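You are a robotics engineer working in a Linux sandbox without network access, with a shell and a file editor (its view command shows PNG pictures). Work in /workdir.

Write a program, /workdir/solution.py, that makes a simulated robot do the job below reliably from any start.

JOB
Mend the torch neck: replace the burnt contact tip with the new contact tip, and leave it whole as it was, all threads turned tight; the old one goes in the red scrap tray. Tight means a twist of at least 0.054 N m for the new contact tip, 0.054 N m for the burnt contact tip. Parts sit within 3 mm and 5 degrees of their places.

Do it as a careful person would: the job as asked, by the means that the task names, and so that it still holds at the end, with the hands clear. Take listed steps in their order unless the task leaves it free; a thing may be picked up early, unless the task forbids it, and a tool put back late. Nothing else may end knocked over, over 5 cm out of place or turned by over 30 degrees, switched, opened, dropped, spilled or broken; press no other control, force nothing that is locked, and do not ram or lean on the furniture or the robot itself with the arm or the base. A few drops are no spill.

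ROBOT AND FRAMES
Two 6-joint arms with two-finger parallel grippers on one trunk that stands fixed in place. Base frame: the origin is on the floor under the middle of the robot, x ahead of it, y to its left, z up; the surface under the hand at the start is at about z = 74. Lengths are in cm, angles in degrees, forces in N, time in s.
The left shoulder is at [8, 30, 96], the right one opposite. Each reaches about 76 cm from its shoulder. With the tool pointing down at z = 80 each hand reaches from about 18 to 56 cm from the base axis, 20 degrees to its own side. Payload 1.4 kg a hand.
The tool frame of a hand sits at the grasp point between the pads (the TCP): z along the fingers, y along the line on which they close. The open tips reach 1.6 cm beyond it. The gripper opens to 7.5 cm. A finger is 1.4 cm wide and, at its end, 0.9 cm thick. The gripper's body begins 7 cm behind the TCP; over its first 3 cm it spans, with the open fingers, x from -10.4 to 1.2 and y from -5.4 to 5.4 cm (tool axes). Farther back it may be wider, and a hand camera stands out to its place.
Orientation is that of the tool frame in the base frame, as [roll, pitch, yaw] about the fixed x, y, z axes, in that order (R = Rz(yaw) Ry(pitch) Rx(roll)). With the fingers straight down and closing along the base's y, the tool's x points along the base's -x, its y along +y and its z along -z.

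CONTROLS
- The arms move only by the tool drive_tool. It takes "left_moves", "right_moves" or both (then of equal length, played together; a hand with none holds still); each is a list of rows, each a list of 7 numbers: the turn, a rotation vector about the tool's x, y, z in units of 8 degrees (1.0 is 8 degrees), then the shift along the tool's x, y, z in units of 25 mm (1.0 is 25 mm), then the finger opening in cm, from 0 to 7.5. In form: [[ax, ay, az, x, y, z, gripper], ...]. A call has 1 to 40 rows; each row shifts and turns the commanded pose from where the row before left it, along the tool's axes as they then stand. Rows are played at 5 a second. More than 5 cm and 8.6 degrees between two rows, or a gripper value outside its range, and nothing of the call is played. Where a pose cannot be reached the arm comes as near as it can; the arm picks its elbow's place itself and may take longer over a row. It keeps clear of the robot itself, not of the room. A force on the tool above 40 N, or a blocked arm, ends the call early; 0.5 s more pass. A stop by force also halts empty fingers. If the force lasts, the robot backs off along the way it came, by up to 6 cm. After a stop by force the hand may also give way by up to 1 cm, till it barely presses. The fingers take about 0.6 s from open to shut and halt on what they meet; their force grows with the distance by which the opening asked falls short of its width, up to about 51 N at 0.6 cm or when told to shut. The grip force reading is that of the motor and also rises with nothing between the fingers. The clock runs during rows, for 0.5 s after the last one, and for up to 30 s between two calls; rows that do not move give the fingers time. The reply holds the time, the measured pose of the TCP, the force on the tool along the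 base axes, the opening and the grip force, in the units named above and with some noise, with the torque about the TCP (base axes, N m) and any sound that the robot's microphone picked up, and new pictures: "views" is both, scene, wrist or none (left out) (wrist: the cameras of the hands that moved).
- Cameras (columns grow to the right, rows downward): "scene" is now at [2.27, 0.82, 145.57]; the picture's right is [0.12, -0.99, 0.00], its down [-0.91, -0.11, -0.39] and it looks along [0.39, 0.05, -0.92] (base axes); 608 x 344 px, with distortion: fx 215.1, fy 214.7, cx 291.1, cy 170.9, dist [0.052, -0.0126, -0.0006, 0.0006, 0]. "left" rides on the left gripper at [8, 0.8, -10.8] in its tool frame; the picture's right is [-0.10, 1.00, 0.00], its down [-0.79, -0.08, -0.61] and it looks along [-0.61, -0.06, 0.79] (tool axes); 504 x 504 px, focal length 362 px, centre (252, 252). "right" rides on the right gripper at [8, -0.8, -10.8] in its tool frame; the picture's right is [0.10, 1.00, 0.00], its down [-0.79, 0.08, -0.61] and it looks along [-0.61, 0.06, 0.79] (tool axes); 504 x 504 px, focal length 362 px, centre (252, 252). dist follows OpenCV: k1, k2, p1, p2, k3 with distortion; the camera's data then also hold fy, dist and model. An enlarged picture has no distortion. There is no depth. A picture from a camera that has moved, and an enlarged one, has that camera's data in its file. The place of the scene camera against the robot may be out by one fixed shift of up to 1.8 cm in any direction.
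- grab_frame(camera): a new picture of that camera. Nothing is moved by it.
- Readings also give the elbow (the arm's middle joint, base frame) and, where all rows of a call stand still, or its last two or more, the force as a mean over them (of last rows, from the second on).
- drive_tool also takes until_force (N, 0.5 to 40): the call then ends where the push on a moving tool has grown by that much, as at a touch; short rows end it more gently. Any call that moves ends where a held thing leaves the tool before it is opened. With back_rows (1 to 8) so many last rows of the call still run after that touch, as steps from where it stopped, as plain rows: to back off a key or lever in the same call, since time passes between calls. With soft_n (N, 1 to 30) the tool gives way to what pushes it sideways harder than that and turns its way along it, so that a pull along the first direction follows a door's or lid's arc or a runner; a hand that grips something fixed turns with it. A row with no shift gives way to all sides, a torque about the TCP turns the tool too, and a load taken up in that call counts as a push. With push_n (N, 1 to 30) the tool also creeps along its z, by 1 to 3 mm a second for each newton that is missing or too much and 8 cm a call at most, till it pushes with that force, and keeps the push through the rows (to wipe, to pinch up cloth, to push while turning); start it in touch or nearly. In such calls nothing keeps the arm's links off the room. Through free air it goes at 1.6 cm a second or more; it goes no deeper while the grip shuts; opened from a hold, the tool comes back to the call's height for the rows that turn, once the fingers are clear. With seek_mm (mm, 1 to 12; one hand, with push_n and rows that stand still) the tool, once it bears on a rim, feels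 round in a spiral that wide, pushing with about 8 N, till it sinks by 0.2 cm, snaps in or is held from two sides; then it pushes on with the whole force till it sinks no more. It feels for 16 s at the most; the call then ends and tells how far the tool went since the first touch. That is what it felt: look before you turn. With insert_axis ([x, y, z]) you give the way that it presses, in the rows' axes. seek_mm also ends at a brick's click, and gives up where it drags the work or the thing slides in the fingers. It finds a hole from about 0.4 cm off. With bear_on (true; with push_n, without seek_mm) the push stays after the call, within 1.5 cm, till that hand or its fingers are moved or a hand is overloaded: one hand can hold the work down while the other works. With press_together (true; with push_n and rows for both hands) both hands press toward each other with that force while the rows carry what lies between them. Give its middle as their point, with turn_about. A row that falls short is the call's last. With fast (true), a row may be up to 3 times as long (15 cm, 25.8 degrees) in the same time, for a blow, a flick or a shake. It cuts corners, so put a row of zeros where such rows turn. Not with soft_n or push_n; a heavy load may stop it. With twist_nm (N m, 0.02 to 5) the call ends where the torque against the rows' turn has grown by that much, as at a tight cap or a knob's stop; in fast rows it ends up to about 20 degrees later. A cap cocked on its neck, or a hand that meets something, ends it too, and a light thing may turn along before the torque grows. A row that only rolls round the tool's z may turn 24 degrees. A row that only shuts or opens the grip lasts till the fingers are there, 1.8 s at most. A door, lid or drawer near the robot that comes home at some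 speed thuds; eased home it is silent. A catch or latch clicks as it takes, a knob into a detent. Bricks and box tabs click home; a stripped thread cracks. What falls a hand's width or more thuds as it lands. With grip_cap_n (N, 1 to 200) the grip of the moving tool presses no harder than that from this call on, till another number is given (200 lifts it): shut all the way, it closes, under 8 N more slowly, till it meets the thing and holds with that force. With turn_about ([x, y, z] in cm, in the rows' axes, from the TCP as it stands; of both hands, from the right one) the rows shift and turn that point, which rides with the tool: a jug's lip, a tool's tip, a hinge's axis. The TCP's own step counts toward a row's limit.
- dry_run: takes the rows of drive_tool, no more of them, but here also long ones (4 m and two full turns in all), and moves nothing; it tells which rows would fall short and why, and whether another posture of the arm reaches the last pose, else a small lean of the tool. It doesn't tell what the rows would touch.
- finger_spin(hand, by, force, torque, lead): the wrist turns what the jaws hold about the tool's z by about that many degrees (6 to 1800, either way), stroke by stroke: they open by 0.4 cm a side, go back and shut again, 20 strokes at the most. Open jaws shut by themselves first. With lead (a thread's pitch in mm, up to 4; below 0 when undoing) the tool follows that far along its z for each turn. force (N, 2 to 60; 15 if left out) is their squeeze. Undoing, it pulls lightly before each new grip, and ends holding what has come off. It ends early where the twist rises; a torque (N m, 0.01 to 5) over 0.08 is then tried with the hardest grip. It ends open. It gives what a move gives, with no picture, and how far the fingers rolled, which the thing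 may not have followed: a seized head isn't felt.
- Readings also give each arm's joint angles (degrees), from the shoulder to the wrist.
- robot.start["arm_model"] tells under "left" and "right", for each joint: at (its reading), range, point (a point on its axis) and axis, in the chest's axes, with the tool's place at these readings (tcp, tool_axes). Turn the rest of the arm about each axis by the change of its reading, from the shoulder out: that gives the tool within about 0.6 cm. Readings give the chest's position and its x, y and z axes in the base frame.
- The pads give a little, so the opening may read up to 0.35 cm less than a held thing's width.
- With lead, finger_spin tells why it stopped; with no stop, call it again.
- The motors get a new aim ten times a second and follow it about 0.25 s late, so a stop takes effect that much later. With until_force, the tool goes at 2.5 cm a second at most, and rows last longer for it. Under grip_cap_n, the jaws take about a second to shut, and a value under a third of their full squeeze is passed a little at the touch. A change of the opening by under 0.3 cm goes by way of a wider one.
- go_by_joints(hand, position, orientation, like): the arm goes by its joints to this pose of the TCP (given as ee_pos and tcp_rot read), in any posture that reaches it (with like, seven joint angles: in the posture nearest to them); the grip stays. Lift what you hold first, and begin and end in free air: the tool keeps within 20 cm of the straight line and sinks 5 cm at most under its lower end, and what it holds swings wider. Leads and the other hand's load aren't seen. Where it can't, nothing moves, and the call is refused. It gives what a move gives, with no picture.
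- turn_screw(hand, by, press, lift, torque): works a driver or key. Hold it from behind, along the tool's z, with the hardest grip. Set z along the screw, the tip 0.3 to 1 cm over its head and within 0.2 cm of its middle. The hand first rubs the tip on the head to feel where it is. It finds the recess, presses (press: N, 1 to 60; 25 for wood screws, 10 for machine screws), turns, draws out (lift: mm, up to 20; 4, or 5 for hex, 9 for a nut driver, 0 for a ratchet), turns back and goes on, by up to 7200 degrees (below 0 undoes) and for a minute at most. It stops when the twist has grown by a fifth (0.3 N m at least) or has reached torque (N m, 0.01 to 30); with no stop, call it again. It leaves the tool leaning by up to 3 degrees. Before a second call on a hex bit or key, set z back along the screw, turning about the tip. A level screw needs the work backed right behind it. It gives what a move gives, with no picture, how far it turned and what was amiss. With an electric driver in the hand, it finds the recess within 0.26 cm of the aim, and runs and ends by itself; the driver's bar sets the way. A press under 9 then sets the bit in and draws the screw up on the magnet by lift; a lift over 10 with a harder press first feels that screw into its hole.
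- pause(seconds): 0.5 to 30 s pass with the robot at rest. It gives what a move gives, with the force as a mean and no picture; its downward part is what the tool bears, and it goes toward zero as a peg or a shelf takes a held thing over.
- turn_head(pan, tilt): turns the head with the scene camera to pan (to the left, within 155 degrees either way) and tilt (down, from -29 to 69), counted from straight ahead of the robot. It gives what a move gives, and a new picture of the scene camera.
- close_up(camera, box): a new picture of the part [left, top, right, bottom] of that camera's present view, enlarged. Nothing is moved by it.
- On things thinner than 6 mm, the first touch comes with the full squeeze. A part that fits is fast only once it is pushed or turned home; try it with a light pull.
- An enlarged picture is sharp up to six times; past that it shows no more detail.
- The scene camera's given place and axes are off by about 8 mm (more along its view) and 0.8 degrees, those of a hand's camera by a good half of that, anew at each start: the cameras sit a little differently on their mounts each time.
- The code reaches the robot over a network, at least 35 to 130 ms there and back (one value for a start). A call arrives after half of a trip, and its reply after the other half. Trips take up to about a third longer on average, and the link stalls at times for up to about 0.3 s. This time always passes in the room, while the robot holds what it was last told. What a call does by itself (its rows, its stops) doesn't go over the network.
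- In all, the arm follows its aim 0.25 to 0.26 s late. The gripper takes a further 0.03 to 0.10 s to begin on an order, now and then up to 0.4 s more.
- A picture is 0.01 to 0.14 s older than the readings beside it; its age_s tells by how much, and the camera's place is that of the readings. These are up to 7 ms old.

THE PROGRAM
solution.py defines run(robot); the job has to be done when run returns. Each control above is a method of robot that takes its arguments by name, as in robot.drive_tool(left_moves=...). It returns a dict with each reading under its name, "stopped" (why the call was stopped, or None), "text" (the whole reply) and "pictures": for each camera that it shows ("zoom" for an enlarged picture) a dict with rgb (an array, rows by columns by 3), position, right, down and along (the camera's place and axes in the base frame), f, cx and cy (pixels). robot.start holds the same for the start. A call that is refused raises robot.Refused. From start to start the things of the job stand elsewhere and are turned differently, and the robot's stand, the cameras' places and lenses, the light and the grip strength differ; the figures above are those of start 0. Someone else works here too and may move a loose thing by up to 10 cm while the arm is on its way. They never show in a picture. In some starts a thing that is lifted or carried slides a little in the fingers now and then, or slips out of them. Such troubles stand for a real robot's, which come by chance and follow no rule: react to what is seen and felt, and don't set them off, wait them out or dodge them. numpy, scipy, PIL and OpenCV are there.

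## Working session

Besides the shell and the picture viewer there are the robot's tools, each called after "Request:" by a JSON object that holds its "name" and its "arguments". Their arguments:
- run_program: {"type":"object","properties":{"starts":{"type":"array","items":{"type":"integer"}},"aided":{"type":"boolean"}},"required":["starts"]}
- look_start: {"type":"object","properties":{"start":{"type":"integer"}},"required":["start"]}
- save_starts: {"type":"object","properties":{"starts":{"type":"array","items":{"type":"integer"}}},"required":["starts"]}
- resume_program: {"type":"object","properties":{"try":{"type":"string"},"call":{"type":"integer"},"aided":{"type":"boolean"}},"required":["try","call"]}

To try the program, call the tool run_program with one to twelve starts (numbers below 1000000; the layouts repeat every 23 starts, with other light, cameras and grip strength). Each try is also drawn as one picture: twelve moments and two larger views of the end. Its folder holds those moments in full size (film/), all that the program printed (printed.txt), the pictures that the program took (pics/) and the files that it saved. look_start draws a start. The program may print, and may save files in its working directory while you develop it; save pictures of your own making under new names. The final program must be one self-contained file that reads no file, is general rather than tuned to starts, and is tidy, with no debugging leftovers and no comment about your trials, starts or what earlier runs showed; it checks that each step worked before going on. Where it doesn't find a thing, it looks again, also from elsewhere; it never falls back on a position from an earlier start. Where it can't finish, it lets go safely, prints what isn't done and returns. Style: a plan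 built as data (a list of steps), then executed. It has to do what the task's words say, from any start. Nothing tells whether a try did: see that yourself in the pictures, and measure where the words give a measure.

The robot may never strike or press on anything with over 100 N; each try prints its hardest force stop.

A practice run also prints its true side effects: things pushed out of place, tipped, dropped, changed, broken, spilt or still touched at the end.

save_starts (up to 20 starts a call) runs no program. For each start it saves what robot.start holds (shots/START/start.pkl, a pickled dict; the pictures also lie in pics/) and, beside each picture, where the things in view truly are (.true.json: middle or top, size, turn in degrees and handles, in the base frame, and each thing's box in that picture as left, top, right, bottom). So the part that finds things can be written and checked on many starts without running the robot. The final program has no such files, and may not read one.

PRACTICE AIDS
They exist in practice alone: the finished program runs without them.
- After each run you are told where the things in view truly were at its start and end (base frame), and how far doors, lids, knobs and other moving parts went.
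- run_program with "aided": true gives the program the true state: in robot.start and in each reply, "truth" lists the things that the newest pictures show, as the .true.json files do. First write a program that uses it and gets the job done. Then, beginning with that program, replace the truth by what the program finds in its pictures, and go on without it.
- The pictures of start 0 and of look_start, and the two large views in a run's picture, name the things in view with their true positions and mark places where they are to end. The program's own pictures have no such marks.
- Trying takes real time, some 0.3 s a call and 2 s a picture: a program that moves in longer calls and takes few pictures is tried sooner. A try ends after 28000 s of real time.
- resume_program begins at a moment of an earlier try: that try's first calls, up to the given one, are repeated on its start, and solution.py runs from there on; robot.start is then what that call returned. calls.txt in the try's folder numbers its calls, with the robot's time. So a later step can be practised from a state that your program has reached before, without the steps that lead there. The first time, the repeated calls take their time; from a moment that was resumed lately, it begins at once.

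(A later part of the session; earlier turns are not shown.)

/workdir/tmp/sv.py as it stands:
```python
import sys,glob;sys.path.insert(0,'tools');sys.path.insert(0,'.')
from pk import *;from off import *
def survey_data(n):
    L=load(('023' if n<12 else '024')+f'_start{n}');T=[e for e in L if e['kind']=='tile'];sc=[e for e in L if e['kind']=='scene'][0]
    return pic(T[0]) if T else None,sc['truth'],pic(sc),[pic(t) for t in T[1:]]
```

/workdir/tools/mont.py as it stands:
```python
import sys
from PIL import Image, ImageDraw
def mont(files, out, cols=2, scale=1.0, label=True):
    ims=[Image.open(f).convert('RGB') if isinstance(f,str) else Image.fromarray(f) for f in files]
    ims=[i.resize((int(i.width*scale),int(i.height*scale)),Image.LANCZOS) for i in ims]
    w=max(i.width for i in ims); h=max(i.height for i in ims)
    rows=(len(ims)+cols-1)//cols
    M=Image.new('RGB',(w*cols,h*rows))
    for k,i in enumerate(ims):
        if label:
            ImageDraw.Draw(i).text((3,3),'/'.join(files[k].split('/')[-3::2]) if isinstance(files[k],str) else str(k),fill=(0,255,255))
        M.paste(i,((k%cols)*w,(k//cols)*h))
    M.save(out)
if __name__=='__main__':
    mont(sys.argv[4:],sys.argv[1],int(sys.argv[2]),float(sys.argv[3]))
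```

```bash
cd /workdir; cat src/e_hand.py
```

```text
# ---------------------------------------------------------------- the hand

HELD = np.array([0.0, 0.0, 1.0])    # the point between the pads through which a gripped part's axis runs
HOVER = 8.0                         # how far behind a grip the hand stops to look
# A fingertip and the edges of its outline, in the tool's frame with y counted outward from the pad.
FINGERTIP = np.array([0.68, 0.16, 1.42])
FINGER_EDGES = [((0.54, 0.005, 1.52), (-0.06, 0.005, 1.52), 12), ((0.64, 0.295, 1.29), (0.64, 0.46, 0.44), 12),
                ((0.68, 0.12, 1.415), (0.68, 0.22, 1.415), 7), ((0.65, 0.02, 1.39), (0.65, 0.07, 1.39), 4)]
# Views of the neck for the calibration: yaw from the arm's bearing, lean, distance, height over the nozzle's foot.
CALIBRATION_VIEWS = [(0, 20, 5, 13), (-55, 15, 3, 10.5), (-25, 25, 4, 9.6), (0, 45, 6, 7.5),
                     (55, 15, 3, 10.5), (25, 8, 3, 10.5), (0, 15, 3, 9.6)]


@functools.lru_cache(maxsize=None)
def hand_points(opening):
    """Points on the fingers, the body, the wrist and the camera, in the tool's frame."""
    points = []
    for back in (0.1, 0.8, 1.6, 2.6, 3.6, 4.6, 5.6, 6.6, 7.6):
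        for x in np.linspace(-0.7 - 1.18 * back, 0.7, 2 + int(1.2 * back)):
            points += [(x, side * (opening / 2 + y), 1.6 - back) for y in (0, 0.9 + 0.18 * back) for side in (-1, 1)]
    points += itertools.product(np.linspace(-10.4, 1.2, 9), np.linspace(-5.4, 5.4, 9), (-6.5, -10))
    points += [3.5 * heading(yaw) + [-4.4, 0, z] for yaw in range(0, 360, 36) for z in range(-12, -28, -2)]
    points += itertools.product((6.9, 8.6, 10.3), (-2.5, -0.8, 0.8, 2.5), (-9.9, -11.6, -13.3))
    points += itertools.product((2.5, 4, 5.5), (-1.2, 1.2), (-11,))
    return np.array(points, float)


def upright(hold, foot, yaw):
    """The tool pose in which a held part stands upright with its foot at this point."""
    return pose(turn(UP * math.radians(yaw)), foot) @ np.linalg.inv(hold.frame())


def lean_of(hold):
    """The tool's lean at which a held part is upright."""
    return math.degrees(math.atan2(-hold.axis[0], -hold.axis[2]))


def grip_pose(part, yaw, lean):
    """The tool pose for gripping a part; for a lying one the yaw is drawn onto its axis."""
    point = part.place.at(part.grip)
    if not part.place.standing():
        yaw += wrapped(2 * (yaw_of(part.place.axis) - yaw)) / 2
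        lowest = 0.6 * math.cos(math.radians(lean)) + 0.7 * abs(math.sin(math.radians(lean)))
        point = point + UP * max(0, lowest + 0.08 - part.shape.radius)
    return tool_pose(point, yaw, lean, HELD)


class Hand(Arm):
    """An arm that knows the bench: it keeps clear of things, looks at parts, and picks them up."""

    def __init__(self, robot, side, bench):
        super().__init__(robot, side)
        self.bench = bench
        self.part = self.hold = None    # the loose part in the fingers, and its pose in the tool's frame
        self.views, self.fingertips, self.calibrated = [], [], False
        outward = 1 if side == "left" else -1
        self.rest_q = self.solve(tool_pose([28, 38 * outward, TABLE + 24], 20 * outward, 20))

    # -- keeping clear of things

    def outline(self):
        points = hand_points(round(self.opening, 1))
        if self.part is None:
            return points
        return np.vstack([points, self.part.shape.hull(self.hold.origin, self.hold.axis)[:, ::3].reshape(-1, 3)])

    def clearance(self, q):
        points = apply(self.tool(q), self.outline())
        return min(self.bench.distances(points).min(), points[:, 2].min() - TABLE)

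    def room(self, tool, opening, skip=None):
        """The hand's clearance in a pose, as a share of what is wanted; little is wanted near the grip."""
        local = hand_points(round(opening, 1))
        points, far = apply(tool, local), np.linalg.norm(local - HELD, axis=1)
        gaps = np.minimum(self.bench.distances(points, skip), np.where(far > 4, points[:, 2] - TABLE, np.inf))
        return (gaps / np.minimum(0.3 + 0.12 * far, 1.5)).min()

    def raised(self, q, level):
        """A posture over this one in which all of the hand is above a level, or None."""
        tool = self.tool(q)
        for tilt in (0, 8, 16, 24, 32, 45):
            tilted = swung(tool, tool[:3, 3], heading(self.bearing(tool[:3, 3]) - 90) * math.radians(tilt))
            lift = level - apply(tilted, self.outline())[:, 2].min()
            found = q if tilt == 0 and lift <= 0 else self.solve(shifted(tilted, max(lift, 0) * UP), q)
            if found is not None:
                return found
        return None

    def travel(self, goal):
        """Go to a posture: up, over all things on the bench, and down."""
        wanted = min(1.5, self.clearance(self.q) - 0.3, self.clearance(goal) - 0.3)
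        for level in TABLE + np.array([8.5, 12, 15.5, 19, 23]):
            stops = [self.q, self.raised(self.q, level), self.raised(goal, level), goal]
            if any(stop is None for stop in stops):
                continue
            path = []
            for a, b in zip(stops, stops[1:]):
                path += [] if a is b else self.sweep(b, a) + [b]
            if all(self.clearance(q) > wanted for q in path):
                return self.follow(path)
        raise Trouble("the %s hand has no free way" % self.side)

    def go(self, tool):
        goal = self.solve(tool)
        if goal is None:
            raise Trouble("a place is out of the %s arm's reach" % self.side)
        self.travel(goal)

    def resting(self):
        return np.abs(self.q - self.rest_q).max() < 5

    def rest(self):
        if not self.resting():
            self.travel(self.rest_q)

    def widest_turn(self, poses, most, opening):
        """The widest span of yaws, up to `most` degrees, in which the hand can take all of `poses(yaw)`; or None."""
        bearing = self.bearing(poses(0)[0][:3, 3])

        @functools.lru_cache(maxsize=None)
        def works(yaw):
            tools = poses(bearing + yaw)
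            return all(self.room(tool, opening) > 0.6 and self.solve(tool, margin=4) is not None for tool in tools)
        for span in range(most, -1, -20):
            for middle in sorted(range(-120, 121, 10), key=abs):
                if all(works(yaw) for yaw in range(middle - span // 2, middle + span // 2 + 1, 10)):
                    return bearing + middle - span // 2, bearing + middle + span // 2
        return None

    # -- looking

    def viewpoint(self, point, yaw, lean):
        """A free posture with the hand at a point and as little more than this lean as its reach allows, or None."""
        goals = (self.solve(tool_pose(point, yaw, lean + more)) for more in range(0, 41, 5))
        return next((goal for goal in goals if goal is not None and self.clearance(goal) > 1.0), None)

    def hidden(self, points):
        """Which points, in the hand camera's frame, the gripper hides."""
        share = np.linspace(0.01, 0.7, 70)[:, None]
        x, y, z = np.moveaxis(apply(self.eye(), points[:, None] * (1 - share)), -1, 0)
        back, out = 1.65 - z, np.abs(y) - self.opening / 2
        finger = (back > 0) & (out > 0.04) & (out < 0.4 + 0.25 * back) & (x < 0.75) & (x > -0.7 - 1.18 * back)
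        return (finger | ((z < -5.8) & (x < 1.3) & (np.abs(y) < 5.5))).any(1)

    def sight(self, shape, colour, guess, reach, doubt, frame=None):
        """Find a part within `reach` cm and about `doubt` degrees of a guess, or None. Both are in the
        room's frame, unless the camera's pose in another frame is given."""
        frame = self.camera() if frame is None else frame
        guess = guess.moved(np.linalg.inv(frame))
        origin = guess.origin
        if reach > 0.8:
            picture = self.snap()
            origin, score = match(shape, picture, colour(picture), origin, guess.axis, reach)
            if score < 0.25:
                return None
        picture = self.zoom(shape.hull(origin, guess.axis))
        origin, score = match(shape, picture, colour(picture), origin, guess.axis, 0.8)
        found = fit(shape, picture, origin, guess.axis, doubt, self.hidden)
        note("sight", arm=self, picture=picture, found=found, shape=shape, guess=guess, score=score)
        return found.moved(frame) if found.quality > 0.45 and score > 0.15 else None

    def examine(self, part, around, reach):
        """Look for a part, standing or lying, within `reach` cm of a point; its pose in the room, or None."""
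        for guesses in self.bench.candidates(part, self.snap())[:3]:
            if np.linalg.norm((guesses[0].at(part.shape.middle) - around)[:2]) > reach:
                continue
            lying = [guess for guess in guesses if not guess.standing()]
            turned = [guess for guess in lying if guess.axis @ lying[0].axis < 0]
            chosen = [guess for guess in guesses if guess.standing() or guess in lying[:1] + turned[:1]]
            seen = [guess.moved(np.linalg.inv(self.camera())) for guess in chosen]
            picture = self.zoom([part.shape.hull(guess.origin, guess.axis) for guess in seen], 6)
            best = Sighting(around, UP, 0.45)
            for guess, start in zip(chosen, seen):
                found = fit(part.shape, picture, start.origin, start.axis, 2 if guess.standing() else 6, self.hidden)
                note("sight", arm=self, picture=picture, found=found, shape=part.shape, guess=start, score=guess.quality)
                found = found.moved(self.camera())
                rise = (found.at(part.shape.middle) - guess.at(part.shape.middle))[2]
                if found.quality > best.quality and -1.5 < rise < 2.0:
                    best = found
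                if best.quality > 0.72:
                    break
            if best.quality > 0.45:
                return best
        return None

    def check_hold(self):
        """See how the held part sits in the fingers now."""
        shape, middle = self.part.shape, self.hold.at(self.part.grip)
        for reach, swing in ((0.8, 0), (2.5, 0), (2.5, 20), (2.5, -20), (2.5, 40), (2.5, -40)):
            self.feel()
            guess = self.hold.moved(swung(np.eye(4), middle, [0, math.radians(swing), 0]))
            found = self.sight(shape, self.part.colour, guess, reach, 10, self.eye())
            if found is not None and abs(found.at(self.part.grip)[1]) < 0.4:
                self.hold = found
                return
        raise Trouble("the %s can't be made out in the fingers" % self.part.name)

    def feel(self):
        """Make sure that the held part is still between the pads."""
        if self.opening < 0.5:
            name, self.part = self.part.name, None
            raise Trouble("the %s slipped out of the fingers" % name)

    # -- calibration

    def watch_fingertips(self):
        """Note the rays on which the hand camera sees the two fingertips."""
        to_camera = np.linalg.inv(self.eye())
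        for side in (-1, 1):
            finger = to_camera @ pose(np.diag([1, side, 1]), [0, side * self.opening / 2, 0])
            picture = self.zoom(apply(finger, FINGERTIP), most=4.5)
            down, right = np.gradient(cv2.GaussianBlur(picture["rgb"].astype(np.float32), (0, 0), 1.1), axis=(0, 1))
            score, size = 0, len(down)
            for a, b, count in FINGER_EDGES:
                points = pixel(picture, apply(finger, np.linspace(a, b, count))) - pixel(picture, apply(finger, FINGERTIP))
                x, y = unit(points[-1] - points[0]).tolist()
                edge = np.linalg.norm(down * x - right * y, axis=2) - np.linalg.norm(right * x + down * y, axis=2)
                edge = np.pad(np.log1p(np.maximum(edge, 0) / 2), size)
                score += sum(edge[row:row + size, column:column + size] for column, row in np.rint(points).astype(int) + size)
            at = np.unravel_index(np.argmax(score), score.shape)
            self.fingertips.append((apply(self.eye() @ finger, FINGERTIP), ray(picture, at[::-1])))

    def fit_errors(self):
        """Fit the arm's errors to its views of the upright neck and of its own fingertips. Returns the views' misses."""
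        def misses(errors):
            eye, out = self.eye(errors), []
            for q, slack, seen, height, doubt in self.views:
                found = seen.moved(self.tool(q, slack, errors) @ eye)
                out += [(found.at(height) - self.bench.neck - height * UP) / 0.08, np.degrees(found.axis[:2]) / doubt]
            for end, direction in self.fingertips:
                end = apply(np.linalg.inv(eye), end)
                out.append((end[:2] - direction[:2] * end[2]) / 0.025)
            return np.concatenate(out + [errors / ERROR_SIZE])
        result = least_squares(misses, self.errors, loss="soft_l1", f_scale=2.0, max_nfev=30)
        self.errors = result.x
        note("calibrate", errors=result.x, rest=result.fun[:-len(result.x)])
        return np.abs(result.fun[:5 * len(self.views)]).reshape(-1, 5).max(1)

    def calibrate(self):
        """Look at the neck from all sides, to learn where the hand and its camera truly are."""
        neck, covered = self.bench.neck, self.bench.on_neck(self.bench.nozzle)
        shape, colour, doubt = (NOZZLE, copper, 0.3) if covered else (HOLDER, brass, 1.0)
        self.views, self.fingertips, misses = [], [], np.zeros(0)
        self.fingers(7.5)
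        for offset, lean, distance, height in CALIBRATION_VIEWS:
            yaw = self.bearing(neck) + offset
            point = neck + UP * (height if self.views else max(height, 13)) - distance * heading(yaw)
            goal = self.viewpoint(point, yaw, lean)
            if goal is None:
                continue
            self.travel(goal)
            if len(self.fingertips) < 6:
                self.watch_fingertips()
            seen = self.sight(shape, colour, Sighting(neck, UP), 2.5 if self.views else 7, 8)
            if seen is not None:
                self.views.append((self.q, self.slack, seen.moved(np.linalg.inv(self.camera())), shape.middle, doubt))
                misses = self.fit_errors()
        if (misses < 3).sum() < 4:
            raise Trouble("the %s hand's views of the neck don't agree" % self.side)
        self.calibrated = True

    # -- gripping

    def grips(self, part):
        """The ways (cost, yaw, lean) in which the hand could grip a part without touching anything else."""
        place, opening = part.place, 2 * part.shape.radius + 2.2
        bearing = self.bearing(part.middle())
        if place.standing():
            choices = itertools.product(bearing + np.arange(-105, 106, 15), (15, 22, 30, 38, 45, 52))
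        else:
            choices = itertools.product(yaw_of(place.axis) + np.array([0, 180]), (-28, -15, 0, 15, 30, 40, 50))
        for yaw, lean in choices:
            tool = grip_pose(part, yaw, lean)
            room = min(self.room(backed(tool, back), opening, part) for back in (0, 2, 4, 6, HOVER))
            for back in (0, HOVER):
                line = np.linspace(part.middle(), apply(backed(tool, back), self.eye()[:3, 3]), 20)[2:]
                room = min(room, 0.6 + self.bench.distances(line, part).min() / 2)
            held_at = lean if part is self.bench.burnt else lean_of(place.moved(np.linalg.inv(tool)))
            if room > 0.4:
                cost = abs(held_at - 15) / 25 + (held_at < -30) + (wrapped(yaw - bearing) / 70) ** 2
                yield cost + 6 * max(0, 1.3 - room) ** 2, yaw, lean

    def lifted(self, part, tool):
        """Where the hand takes a part that it has gripped."""
        return shifted(tool, 8.5 * UP) if self.bench.on_neck(part) else shifted(backed(tool, 5), 2 * UP)

    def close_in(self, part, yaw, lean):
        """From the hover, bring the fingers round a part, watching it all the way, and shut them."""
        def look():
            found = self.sight(part.shape, part.colour, part.place, 0.8, 2 if part.place.standing() else 6)
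            if found is None:
                raise Trouble("the %s is not where it was" % part.name)
            part.place = found
            return grip_pose(part, yaw, lean)
        tolerance = (0.2, 0.1, 0.2, 2.5, 6) if part.place.standing() else (0.25, 0.15, 0.1, 2.5, 4)
        self.anchor()
        self.slide(backed(grip_pose(part, yaw, lean), 3.5), 0.8)
        self.slide(look(), 0.5)
        for _ in range(3):
            target = look()
            if np.abs(self.miss(target, HELD, tolerance)[0]).max() < 1.3:
                break
            self.settle(target, HELD, tolerance, 4)
        hold = part.place.moved(np.linalg.inv(self.tool()))
        self.fingers(2 * part.shape.radius + 0.7, 2, grip_cap_n=200)
        self.fingers(0)
        self.check_grip(part)
        hold.origin[1] -= hold.at(part.grip)[1]
        self.part, self.hold = part, hold

    def check_grip(self, part):
        if abs(self.opening - 2 * part.shape.radius) > 0.5:
            raise Trouble("the fingers did not close on the %s" % part.name)

    def pull(self, height, enough, gently=False):
        """Pull upward with growing force, by aiming up to `height` cm higher; whether the hand rose `enough`.
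        A gentle pull ends as soon as the hand's lag and the force together show that it is held."""
        start, q = self.tool(), self.q
        aims = self.led(self.line(shifted(start, (height - 0.01) * UP), 0.2))
        for last in range(3, len(aims) + 1, 3):
            self.send(aims[last - 3:last] + [aims[last - 1]])
            aimed, rose = 0.2 * last, (self.tool() - start)[2, 3]
            note("pull", aim=round(aimed, 1), rose=round(rose, 2), force=self.force)
            if rose > enough:
                return True
            if gently and aimed - rose - 0.05 * self.force[2] > 0.5 + 0.4 * aimed:
                break
        self.send([q])
        return False

    def comes_free(self):
        """Whether what the fingers hold follows a light pull."""
        return self.pull(1.8, 0.65, gently=True)

    def let_go(self, back=5.0):
        """Open the fingers a little and draw them back from what they held."""
        self.anchor()
        self.fingers(min(7.5, self.opening + 2.2) if self.grip < 1 else self.grip)
        self.part = None
        self.slide(backed(self.tool(), back), 0.8)

    def laid(self, point, yaw, lean):
        """The tool pose in which the held part just touches down, with its middle over a point."""
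        tool = tool_pose(point, yaw, lean)
        middle, lowest = apply(tool, self.hold.at(self.part.shape.middle)), apply(tool, self.outline())[:, 2].min()
        return shifted(tool, point - [middle[0], middle[1], lowest])

    def way_down(self, point, leans):
        """The best yaw and lean for putting the held part down at a point, or None."""
        choices = itertools.product(range(-90, 91, 15), leans)
        for offset, lean in sorted(choices, key=lambda choice: abs(choice[0]) + 2 * abs(choice[1] - leans[0])):
            yaw = self.bearing(point) + offset
            tool = self.laid(point, yaw, lean)
            tools = [tool, shifted(tool, 5 * UP), backed(tool, 5)]
            if all(self.room(t, self.opening + 2) > 0.9 and self.solve(t) is not None for t in tools):
                return yaw, lean
        return None
```

```bash
cd /workdir; cat src/f_job.py; cat src/z_dev.py; cat tools/sum.sh
```

```text
# ---------------------------------------------------------------- the job

STROKE = 120            # degrees by which one stroke turns a tip
MOST_STROKES = 30
SCREW_GRIP = 4.4        # the height at which the fingers turn a tip
STROKE_RISE = 0.04      # how far a tip travels in one stroke
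CLUTCH_GRIP = 40        # N: the pads slip on a tip well above the twist that is asked, and spare the thread
TIGHT_TWIST = 0.054     # N m
ATTEMPTS = 6


class Job:
    """The steps of the job, and what has been done of it."""

    def __init__(self, robot):
        self.robot, self.bench = robot, Bench()
        self.hands = [Hand(robot, side, self.bench) for side in ("left", "right")]
        self.hand = self.box = self.picture = self.dark_at_first = None
        self.pans = itertools.cycle([0, 25, -25])
        self.thread = 0    # degrees that it took to undo the burnt tip
        self.scrapped = self.tight = self.closed = False

    # -- looking over the bench

    def overview(self):
        """A picture of the bench from the head, with both hands out of its way."""
        for hand in self.hands:
            hand.rest()
        picture = self.robot.close_up(camera="scene", box=self.box)["pictures"]["zoom"]
        self.picture = dict(picture, camera=camera_pose(picture), cast=colour_cast(picture["rgb"]))
        note("overview", picture=self.picture)
        return self.picture

    def look_round(self):
        bench = self.bench
        view = self.robot.turn_head(pan=next(self.pans), tilt=58)["pictures"]["scene"]
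        corners = [(x, y, TABLE) for x in (18, 76) for y in (-42, 42)]
        corners = np.clip(pixel(view, apply(np.linalg.inv(camera_pose(view)), corners)), 0, view["rgb"].shape[1::-1])
        self.box = np.r_[corners.min(0), corners.max(0)].astype(int).tolist()
        picture = self.overview()
        if not bench.find_neck(picture):
            raise Trouble("the torch neck is not to be seen")
        if not bench.find_tray(picture):
            raise Trouble("the scrap tray is not to be seen")
        self.dark_at_first = cv2.dilate(sooty(picture), np.ones((3, 3), np.uint8))
        bench.nozzle.place, bench.burnt.place = Sighting(bench.neck, UP), Sighting(bench.neck + SEAT_HEIGHT * UP, UP)
        self.survey(picture)
        others = [bench.tray[:3, 3]] + ([bench.new.middle()] if bench.new.place else [])
        self.hand = min(self.hands, key=lambda hand: max(hand.reach(bench.neck) + 12, *map(hand.reach, others)))

    def survey(self, picture=None):
        """Bring what is known of the loose things up to date."""
        bench, picture = self.bench, picture or self.overview()
        bench.find_leaflet(picture)
        bench.find_tray(picture)
        for part in bench.parts:
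            if bench.on_neck(part) or (part is bench.burnt and self.scrapped) or (self.hand and self.hand.part is part):
                continue
            colour = part.colour(picture) * (1 - self.dark_at_first if part is bench.burnt else 1)
            places = (guesses[0] for guesses in bench.candidates(part, picture, colour))
            part.place = next((place for place in places if not part.was_mistaken(place)), None)
            note("survey", name=part.name, place=part.place and (part.place.origin, part.place.axis, round(part.place.quality, 2)))

    def search(self, part):
        """Look for a part with the hand camera, from several sides, where the head can't see it."""
        hand, neck = self.hand, self.bench.neck
        for offset, aside in ((-70, 0), (70, 0), (0, 0), (0, 15), (0, -15), (-70, -14), (70, 14)):
            yaw = hand.bearing(neck) + offset
            point = neck + 9 * UP - 9 * heading(yaw) + aside * heading(hand.bearing(neck) + 90)
            goal = hand.viewpoint(point, yaw, 0)
            if goal is not None:
                hand.travel(goal)
                part.place = hand.examine(part, neck, 40)
                if part.place is not None:
                    return
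        part.mistaken.clear()
        raise Trouble("the %s is not to be seen" % part.name)

    def look_at_neck(self):
        """See whether a part that has been lost sits on the neck."""
        bench, hand = self.bench, self.hand
        lost = [part for part in bench.parts if part.place is None and part is not hand.part]
        lost = [part for part in lost if not (part is bench.burnt and self.scrapped)]
        if not lost or hand.part is not None or not hand.calibrated:
            return
        yaw = hand.bearing(bench.neck)
        goal = hand.viewpoint(bench.neck + 11 * UP - 4 * heading(yaw), yaw, 15)
        if goal is None:
            return
        hand.travel(goal)
        hand.fingers(7.5)
        for part in lost:
            place = Sighting(bench.neck + UP * (0 if part is bench.nozzle else SEAT_HEIGHT), UP)
            found = hand.sight(part.shape, part.colour, place, 1.2, 4)
            if found is not None and np.linalg.norm(found.origin - place.origin) < 1.2:
                part.place = place

    # -- fetching and putting down

    def use(self, hand):
        if hand is not self.hand:
            self.hand.rest()
            self.hand = hand
        if not hand.calibrated:
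            hand.calibrate()

    def yaws_at_neck(self, hand, part, hold):
        """The span of yaws in which the hand can fit a part that it holds so, or None."""
        heights, span = ((0, 8), 0) if part is self.bench.nozzle else ((SEAT_HEIGHT + 0.4, 6), STROKE)
        yaws = hand.widest_turn(lambda yaw: [upright(hold, self.bench.neck + h * UP, yaw) for h in heights],
                                span, 2 * part.shape.radius)
        return yaws if yaws and yaws[1] - yaws[0] >= span / 3 else None

    def choose_grip(self, part):
        """The hand, yaw and lean with which a part is best picked up for what is to be done with it."""
        grips = [(cost + (hand is not self.hand) * (1 if hand.calibrated else 2.5), hand, yaw, lean)
                 for hand in self.hands for cost, yaw, lean in hand.grips(part)]
        usable, fallback = {}, None
        for cost, hand, yaw, lean in sorted(grips, key=lambda grip: grip[0]):
            tool = grip_pose(part, yaw, lean)
            if any(hand.solve(t, margin=4) is None for t in (tool, backed(tool, HOVER), hand.lifted(part, tool))):
                continue
            hold = part.place.moved(np.linalg.inv(tool))
            key = hand, round(lean_of(hold) / 3)
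            if key not in usable:
                usable[key] = part is self.bench.burnt or self.bench.on_neck(part) or self.yaws_at_neck(hand, part, hold)
            if usable[key]:
                note("grip", name=part.name, hand=hand.side, yaw=round(wrapped(yaw - hand.bearing(part.middle()))), lean=lean, cost=round(cost, 2))
                return hand, yaw, lean
            fallback = fallback or (hand, yaw, lean)
        if fallback is None:
            raise Trouble("there is no way to grip the %s where it is" % part.name)
        return fallback

    def fetch(self, part):
        """Have a part in the fingers, wherever it is now."""
        bench = self.bench
        if self.hand.part is part:
            return
        if not bench.on_neck(part):
            self.survey()
        if part.place is None:
            self.search(part)
        for _ in range(3):
            hand, yaw, lean = self.choose_grip(part)
            self.use(hand)
            hand.fingers(2 * part.shape.radius + 2.2, grip_cap_n=200)
            hand.go(backed(grip_pose(part, yaw, lean), HOVER))
            guess = part.place
            if bench.on_neck(part):
                part.place = hand.sight(part.shape, part.colour, guess, 2.5, 3)
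            else:
                part.place = hand.examine(part, part.middle(), 12)
            if part.place is None:
                part.mistaken.append(guess.origin)
                raise Trouble("the %s is not where it seemed to be" % part.name)
            if np.linalg.norm(part.place.origin - guess.origin) < 1.5 and angle(part.place.axis, guess.axis) < 15:
                break
        else:
            raise Trouble("the %s does not stay in its place" % part.name)
        hand.close_in(part, yaw, lean)
        tool = hand.tool()
        target = hand.lifted(part, tool)
        if bench.on_neck(part) and not hand.pull(4.8, 1.2):
            raise Trouble("the %s does not come off" % part.name)
        part.place = None
        hand.slide(shifted(tool, UP * max(2.0, (hand.tool() - tool)[2, 3] + 0.5)), 0.5)
        hand.slide(target, 0.6)
        hand.feel()

    def put_down(self):
        """Stand or lay the held part on a bare piece of the bench, out of the way of what is still to be done."""
        bench, hand, part = self.bench, self.hand, self.hand.part
        lean = lean_of(hand.hold)
        lean -= 0 if -29 < lean < 54 else math.copysign(90, lean)
        needed = np.full((1, 3), np.inf)
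        if bench.new.place is not None and not bench.on_neck(bench.new):
            tool = grip_pose(bench.new, *self.choose_grip(bench.new)[1:])
            needed = np.vstack([apply(backed(tool, back), hand_points(3.4)) for back in (0, HOVER)])
            needed = needed[needed[:, 2] < TABLE + 9]
        bare = bench.bare(self.picture)

        def cost(point):
            away = np.linalg.norm((needed - point)[:, :2], axis=1).min()
            free = min(bare[tuple(cell_of(point))], bench.distances(point[None] + UP)[0], 6.5)
            return 0.3 * np.linalg.norm((point - bench.neck)[:2]) + 0.2 * max(hand.reach(point) - 44, 0) - free - min(away, 5)
        floor = bench.neck - NECK_HEIGHT * UP
        points = [floor + far * heading(yaw) for far in range(6, 23, 2) for yaw in range(0, 360, 12)]
        for point in sorted(points, key=cost)[:30]:
            way = hand.way_down(point, [lean]) if bare[tuple(cell_of(point))] > 3 else None
            if way is not None:
                break
        else:
            raise Trouble("there is no room on the bench for the %s" % part.name)
        note("put_down", point=point, way=way, bare=bare[tuple(cell_of(point))])
        hand.go(shifted(hand.laid(point, *way), 4 * UP))
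        hand.feel()
        if part is not bench.burnt:
            hand.check_hold()
            way = way[0], lean + wrapped(4 * (lean_of(hand.hold) - lean)) / 4
        target = hand.laid(point, *way)
        hand.anchor()
        hand.slide(shifted(target, UP), 0.7)
        hand.slide(shifted(target, -0.7 * UP), 0.25)
        note("down", rest=(hand.tool() - target)[:3, 3], force=hand.force)
        hand.feel()
        part.place = hand.hold.moved(hand.tool())
        hand.let_go()

    # -- turning a tip

    def reach_for_tip(self, way):
        """Bring the open fingers round the tip on the neck. Returns the pose at which a stroke begins, and its turn."""
        hand, neck = self.hand, self.bench.neck
        best = None
        for lean in (15, 22, 30, 38):
            yaws = hand.widest_turn(lambda yaw: [tool_pose(neck + h * UP, yaw, lean, HELD) for h in (SCREW_GRIP, 9)], STROKE, 3.0)
            if yaws and (best is None or yaws[1] - yaws[0] > best[2] - best[1] + 1):
                best = lean, *yaws
            if best and best[2] - best[1] > STROKE - 1:
                break
        if best is None or best[2] - best[1] < STROKE / 3:
            raise Trouble("the %s hand can't turn round the neck" % hand.side)
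        lean, low, high = best
        start = tool_pose(neck + SCREW_GRIP * UP, low if way > 0 else high, lean, HELD)
        hand.fingers(3.2)
        hand.go(shifted(start, 4.5 * UP))
        hand.anchor()
        if hand.sight(HOLDER, brass, Sighting(neck, UP), 0.8, 2) is None:
            raise Trouble("the tip's holder is not to be seen")
        hand.slide(start, 0.6)
        note("strokes", lean=lean, low=low - hand.bearing(neck), high=high - hand.bearing(neck))
        return start, way * (high - low)

    def stroke(self, part, start, degrees, grip):
        """Grip the tip on the neck and turn it once. Returns the twist that the hand feels at the end."""
        hand = self.hand
        if hand.settle(start, HELD, (0.15, 0.2, 0.2, 1.5, 6)) > 3:
            raise Trouble("the fingers can't be brought round the %s" % part.name)
        hand.fingers(0, 4 if grip > 100 else 7, grip_cap_n=grip)
        if hand.opening < 0.5:
            part.place = None
        hand.check_grip(part)
        start = shifted(start, UP * (apply(hand.tool(), HELD) - apply(start, HELD)))
        path = hand.arc(start, self.bench.neck, degrees, STROKE_RISE * degrees / STROKE)
        aims = hand.led(path)
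        hand.send(aims + aims[-1:] * 2)
        twist = -math.copysign(1, degrees) * hand.moment[2]
        note("stroke", twist=twist, lag=(hand.q - hand.aim).round(1), force=hand.force, moment=hand.moment, at=apply(hand.tool(), HELD) - self.bench.neck, o=hand.opening)
        hand.send(path[-1:])
        return twist

    def stroke_back(self, start, degrees):
        hand, neck = self.hand, self.bench.neck
        hand.fingers(3.0, 3)
        hand.follow(hand.arc(swung(start, neck, UP * math.radians(degrees)), neck, -degrees))

    def height_on_neck(self, part, expected):
        """How high the foot of a part on the neck is, measured against the neck itself; None if it is not there."""
        hand, neck = self.hand, self.bench.neck
        found = hand.sight(part.shape, part.colour, Sighting(neck + expected * UP, UP), 0.8, 2)
        if found is None:
            return None
        eye, middle = hand.camera()[:3, 3], found.at(part.shape.middle)
        holder = None if part is self.bench.nozzle else hand.sight(HOLDER, brass, Sighting(neck, UP), 0.8, 2)
        base = neck + HOLDER.middle * UP if holder is None else holder.at(HOLDER.middle)
        far = np.linalg.norm((neck - eye)[:2])
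        levels = [eye[2] + (p - eye)[2] * far / np.linalg.norm((p - eye)[:2]) for p in (middle, base)]
        height = levels[0] - part.shape.middle - levels[1] + HOLDER.middle
        note("height", name=part.name, height=height, plain=found.origin - neck)
        return height if np.linalg.norm((middle - neck)[:2]) < 0.6 else None

    def line_up(self, yaw, height):
        """Hold the part upright with its foot just over the holder's axis. Returns where the neck's foot is seen."""
        hand, neck = self.hand, self.bench.neck
        tolerance = (0.1, 0.1, 0.25, 1.2, 8)
        shape = HOLDER if self.bench.on_neck(self.bench.new) else MOUTH
        for _ in range(3):
            hand.check_hold()
            seen = hand.sight(shape, brass, Sighting(neck, UP), 0.8, 1.5)
            if seen is not None and np.linalg.norm(seen.origin - self.bench.neck) < 1.0:
                neck = seen.at(shape.middle) - shape.middle * UP
            target = upright(hand.hold, neck + height * UP, yaw)
            miss = np.abs(hand.miss(target, hand.hold.origin, tolerance)[0]).max()
            if miss < 1.3:
                break
            if miss > 5:
                hand.slide(target, 0.4)
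            if hand.settle(target, hand.hold.origin, tolerance) < 1.3 and miss < 5:
                break
        return neck

    def bring_to_neck(self, part, height):
        """Fetch a part and hold it over the neck. Returns the span of yaws that is open to the hand."""
        self.fetch(part)
        hand = self.hand
        hand.check_hold()
        yaws = self.yaws_at_neck(hand, part, hand.hold)
        if yaws is None:
            self.put_down()
            raise Trouble("the %s has to be gripped anew" % part.name)
        hand.go(upright(hand.hold, self.bench.neck + height * UP, yaws[1]))
        hand.anchor()
        return yaws

    # -- the steps

    def calibrate(self):
        self.hand.calibrate()

    def take_nozzle_off(self):
        self.fetch(self.bench.nozzle)
        self.hand.check_hold()
        self.put_down()

    def unscrew(self):
        hand, burnt = self.hand, self.bench.burnt
        start, degrees = self.reach_for_tip(1)
        for _ in range(MOST_STROKES):
            self.stroke(burnt, start, degrees, 200)
            self.thread += degrees
            tool = hand.tool()
            if hand.comes_free():
                hold = Sighting(self.bench.neck + (MOUTH_HEIGHT - 0.3) * UP, UP).moved(np.linalg.inv(tool))
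                hand.part, hand.hold, burnt.place = burnt, hold, None
                hand.slide(shifted(tool, 3.5 * UP), 0.5)
                return hand.feel()
            self.stroke_back(start, degrees)
        raise Trouble("the burnt tip does not come loose")

    def scrap(self):
        bench, burnt = self.bench, self.bench.burnt
        if self.hand.part is not burnt:
            self.survey()
            if burnt.place is not None and bench.in_tray(burnt.middle()):
                self.scrapped = True
                return
            self.fetch(burnt)
        hand = self.hand
        for height in (10, 10, 10, 5, 5, 0.3):
            floor = bench.tray[:3, 3] + TRAY_FLOOR * UP
            way = hand.way_down(floor, [15, 22, 30, 38, 45])
            if way is None:
                raise Trouble("the scrap tray is out of the %s hand's reach" % hand.side)
            target = shifted(hand.laid(floor, *way), height * UP)
            far = np.linalg.norm((target - hand.tool())[:3, 3])
            if far < 1.2:
                continue
            if height > 1:
                hand.go(target)
            else:
                hand.anchor()
                hand.slide(target, 0.6)
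            hand.feel()
            if not bench.find_tray(hand.snap()) and not self.tray_from_head():
                raise Trouble("the scrap tray is not to be seen")
        middle = apply(hand.tool(), hand.hold.at(burnt.shape.middle))
        if np.linalg.norm((middle - bench.tray[:3, 3])[:2]) > 2.5:
            raise Trouble("the scrap tray has moved")
        hand.let_go(HOVER)
        picture = hand.snap()
        note("hand", arm=hand, picture=picture)
        bench.find_tray(picture)
        self.scrapped = any(bench.in_tray(guesses[0].at(burnt.shape.middle)) for guesses in bench.candidates(burnt, picture))
        if not self.scrapped:
            self.survey()
            self.scrapped = burnt.place is None or bench.in_tray(burnt.middle())

    def tray_from_head(self):
        picture = self.robot.close_up(camera="scene", box=self.box)["pictures"]["zoom"]
        return self.bench.find_tray(dict(picture, camera=camera_pose(picture), cast=self.picture["cast"]))

    def start_tip(self):
        new = self.bench.new
        low, high = self.bring_to_neck(new, 5.5)
        hand = self.hand
        for _ in range(3):
            neck = self.line_up(high, MOUTH_HEIGHT + 0.6)
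            hand.slide(upright(hand.hold, neck + (MOUTH_HEIGHT - 0.2) * UP, high), 0.2)
            hand.anchor()
            note("touch", foot=apply(hand.tool(), hand.hold.origin) - neck, force=hand.force)
            hand.drive([[0.0] * 7] * 3, push_n=4, seek_mm=4, insert_axis=(-hand.tool()[2, :3]).tolist())
            hand.anchor()
            hand.feel()
            foot = apply(hand.tool(), hand.hold.origin) - neck
            note("seek", foot=foot, force=hand.force)
            if np.linalg.norm(foot[:2]) < 0.6 and foot[2] > SEAT_HEIGHT - 0.3:
                start = upright(hand.hold, neck + (foot[2] - 0.4) * UP, high)
                hand.follow(hand.arc(start, neck, low - high, -STROKE_RISE))
                note("turned", foot=apply(hand.tool(), hand.hold.origin) - neck, force=hand.force)
                if not hand.comes_free():
                    break
            hand.slide(shifted(hand.tool(), 1.5 * UP), 0.4)
            hand.feel()
            hand.go(upright(hand.hold, neck + 5 * UP, high))
        else:
            raise Trouble("the new tip does not take the thread")
        new.place = Sighting(self.bench.neck + SEAT_HEIGHT * UP, UP)
        hand.let_go(4)
        if self.height_on_neck(new, MOUTH_HEIGHT - 0.4) is None:
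            new.place = None
            raise Trouble("the new tip did not stay in the holder")

    def tighten(self):
        """Turn till the tip sits on its shoulder and the pads slip on it against more than the twist that is asked."""
        hand, new = self.hand, self.bench.new
        start, degrees = self.reach_for_tip(-1)
        twists = []
        for count in range(1, MOST_STROKES):
            twists.append(self.stroke(new, start, degrees, CLUTCH_GRIP))
            self.stroke_back(start, degrees)
            if count * abs(degrees) > self.thread and count > 2 and min(twists[-2:]) > TIGHT_TWIST + 0.04:
                height = self.height_on_neck(new, SEAT_HEIGHT)
                if height is not None and height < SEAT_HEIGHT + 0.2:
                    self.tight = True
                    return hand.let_go()
        raise Trouble("the new tip does not come tight")

    def fit_nozzle(self):
        bench, nozzle = self.bench, self.bench.nozzle
        yaw = self.bring_to_neck(nozzle, 8)[1]
        hand = self.hand
        neck = self.line_up(yaw, 7.3)
        hand.slide(upright(hand.hold, neck + 3.8 * UP, yaw), 0.4)
        hand.feel()
        aims = hand.led(hand.line(upright(hand.hold, neck - 4 * UP, yaw), 0.2))
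        snapped = False
        for first in range(0, len(aims), 2):
            hand.send(aims[first:first + 2])
            height = (apply(hand.tool(), hand.hold.origin) - neck)[2]
            note("push", foot=apply(hand.tool(), hand.hold.origin) - neck, force=hand.force)
            if snapped or hand.force[2] > 28:
                break
            snapped = "snap" in hand.reply["text"] and height < 0.6
        hand.anchor()
        tool = hand.tool()
        if hand.comes_free():
            hand.slide(shifted(tool, (8 - height) * UP), 0.5)
            raise Trouble("the nozzle does not snap on")
        nozzle.place = Sighting(bench.neck, UP)
        hand.let_go(HOVER)
        height = self.height_on_neck(nozzle, 0)
        if height is None or height > 0.3:
            raise Trouble("the nozzle is not home")
        self.closed = True

    def withdraw(self):
        for hand in self.hands:
            hand.rest()

    # -- after trouble

    def recover(self):
        """Get the hand clear, keeping only a part that is loose in it, and look at the bench anew."""
        hand = self.hand
        if hand is None:
            return
        hand.read(self.robot.pause(seconds=1.0))
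        hand.anchor()
        part = hand.part
        if part is not None and hand.opening > 0.5:
            part.place = hand.hold.moved(hand.tool())
            if not self.bench.on_neck(part) or hand.comes_free():
                lift = max(0, self.bench.neck[2] + 8 - part.place.origin[2]) if self.bench.on_neck(part) else 3
                part.place = None
                return hand.slide(shifted(hand.tool(), lift * UP), 0.5)
        elif part is not None:
            part.place = hand.part = None
        if hand.grip < 1 or hand.clearance(hand.q) < 2:
            hand.let_go(4)
        self.look_at_neck()
        self.survey()

    def give_up(self):
        if self.hand is not None and self.hand.part is not None:
            self.put_down()
        self.withdraw()


Step = collections.namedtuple("Step", "name act done")
PLAN = [
    Step("find the torch neck and the scrap tray", Job.look_round, lambda job: job.hand is not None),
    Step("calibrate the hand on the neck", Job.calibrate, lambda job: job.hand.calibrated),
    Step("take the nozzle off", Job.take_nozzle_off,
         lambda job: job.tight or not (job.bench.on_neck(job.bench.nozzle) or job.hand.part is job.bench.nozzle)),
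    Step("unscrew the burnt tip", Job.unscrew, lambda job: not job.bench.on_neck(job.bench.burnt)),
    Step("put the burnt tip in the scrap tray", Job.scrap, lambda job: job.scrapped),
    Step("start the new tip in its thread", Job.start_tip, lambda job: job.bench.on_neck(job.bench.new)),
    Step("screw the new tip tight", Job.tighten, lambda job: job.tight),
    Step("push the nozzle back on", Job.fit_nozzle, lambda job: job.closed),
    Step("draw the hands clear", Job.withdraw, lambda job: all(hand.resting() for hand in job.hands)),
]


def run(robot):
    job, tries = Job(robot), collections.Counter()

    def attempt(act):
        try:
            act(job)
        except (Trouble, robot.Refused) as trouble:
            print("Trouble:", trouble)
            note("TROUBLE", what=trouble)
            return False
        return True

    while True:
        step = next((step for step in PLAN if not step.done(job)), None)
        if step is None:
            print("Done: the new tip is tight, the nozzle is on, and the burnt tip is in the scrap tray.")
            return
        tries[step] += 1
        if tries[step] > ATTEMPTS:
            attempt(Job.give_up)
            print("Not done:", "; ".join(later.name for later in PLAN[PLAN.index(step):-1]))
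            return
        note("STEP", name=step.name)
        if not attempt(step.act):
            attempt(Job.recover)


_run = run
def run(robot):
    try: _run(Spy(robot))
    finally: dump()
#!/bin/bash
# sum.sh RUNPREFIX : short summary of every try
for d in /workdir/runs/$1_start*; do echo "== $(basename $d)"; cut -c1-170 $d/log.txt | grep -E "TROUBLE|grip name|thud|crack|seek|turned|height name|strokes|put_down|stopped|force|tilt ([3-9]|[1-9][0-9])" | grep -v -E "pull |push |stroke t|touch |down rest"; done
```

```bash
cd /workdir; ls runs | tail -30; cat tools/pk.py; cat tmp/g1.py; nproc
```

```text
023_start9
024_start12
024_start13
024_start14
024_start15
024_start16
024_start17
024_start18
024_start19
024_start20
024_start21
024_start22
025_start6
026_start12
026_start3
026_start4
026_start8
027_start23
027_start24
027_start25
027_start26
027_start28
027_start30
027_start32
027_start33
027_start34
027_start36
027_start37
027_start38
028_start6
import pickle, sys, cv2, numpy as np
sys.path.insert(0,'/workdir/tools')
from mont import mont
def load(run):
    return pickle.load(open(f'/workdir/runs/{run}/log.pkl','rb'))
def pic(e):
    p=dict(e['picture']); p['rgb']=cv2.imdecode(p['rgb'],1); return p
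if __name__=='__main__':
    L=load(sys.argv[1]); calls=set(map(int,sys.argv[4:]))
    mont([pic(e)['rgb'] for e in L if 'picture' in e and e['call'] in calls],'/workdir/tmp/m.png',int(sys.argv[2]),float(sys.argv[3]))
import sys;sys.path.insert(0,'/workdir/tmp')
from sv import *
from solution import *
import time
TIPS={3:(62.4,7.8),5:(31,-12)}
def mkjob(n):
    J=Job(fake(n));B=J.bench;T=things(n)
    B.neck=np.r_[T['gas nozzle']['centre'][:2],84.4];B.fixture=flat_pose(B.neck,T['gas nozzle']['yaw']+180)
    B.tray=flat_pose(T['red scrap tray']['centre'],T['red scrap tray']['yaw'])
    L=T.get('leaflet',dict(centre=[75.2,1,0],yaw=-84));y=L['yaw']+90
    R=turn(UP*math.radians(y))@turn([0,-math.radians(54),0]);B.leaflet=pose(R,np.r_[L['centre'][:2],74]-9.65*heading(y)+R@[2.8,-8.7,0])
    tip=np.r_[T['new contact tip']['centre'][:2] if 'new contact tip' in T else TIPS[n],74]
    B.new.place=Sighting(tip,UP)
    others=[B.tray[:3,3],tip]
    J.hand=min(J.hands,key=lambda hand:max(hand.reach(B.neck)+12,*map(hand.reach,others)));J.hand.calibrated=True
    return J,B
if __name__=='__main__':
  for n in range(23):
    J,B=mkjob(n);t0=time.time();h=J.hand
    B.nozzle.place=Sighting(B.neck,UP);J.choose_grip(B.nozzle);g0=LOG[-1];B.nozzle.place=None
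    t1=time.time()
    hh,yaw,lean=J.choose_grip(B.new);g=LOG[-1];t2=time.time()
    hold=B.new.place.moved(np.linalg.inv(grip_pose(B.new,yaw,lean)));y=np.array(J.yaws_at_neck(hh,B.new,hold))-hh.bearing(B.neck)
    room=min(hh.room(backed(grip_pose(B.new,yaw,lean),b),3.4,B.new) for b in (0,2,4,6,8))
    h.part=B.burnt;h.hold=Sighting(HELD+1.5*np.array([.26,0,.966]),-np.array([.26,0,.966]));h.opening=1.1
    w=h.way_down(B.tray[:3,3]+.4*UP,[15,22,30,38,45])
    print(n,h.side,'noz',g0['yaw'],g0['lean'],'tip',g['hand'],g['yaw'],g['lean'],g['cost'],'room %.1f'%room,y.round(),'tray',w and (round(w[0]-h.bearing(B.tray[:3,3])),w[1]),'%.1f %.1f'%(t1-t0,t2-t1))
2
```

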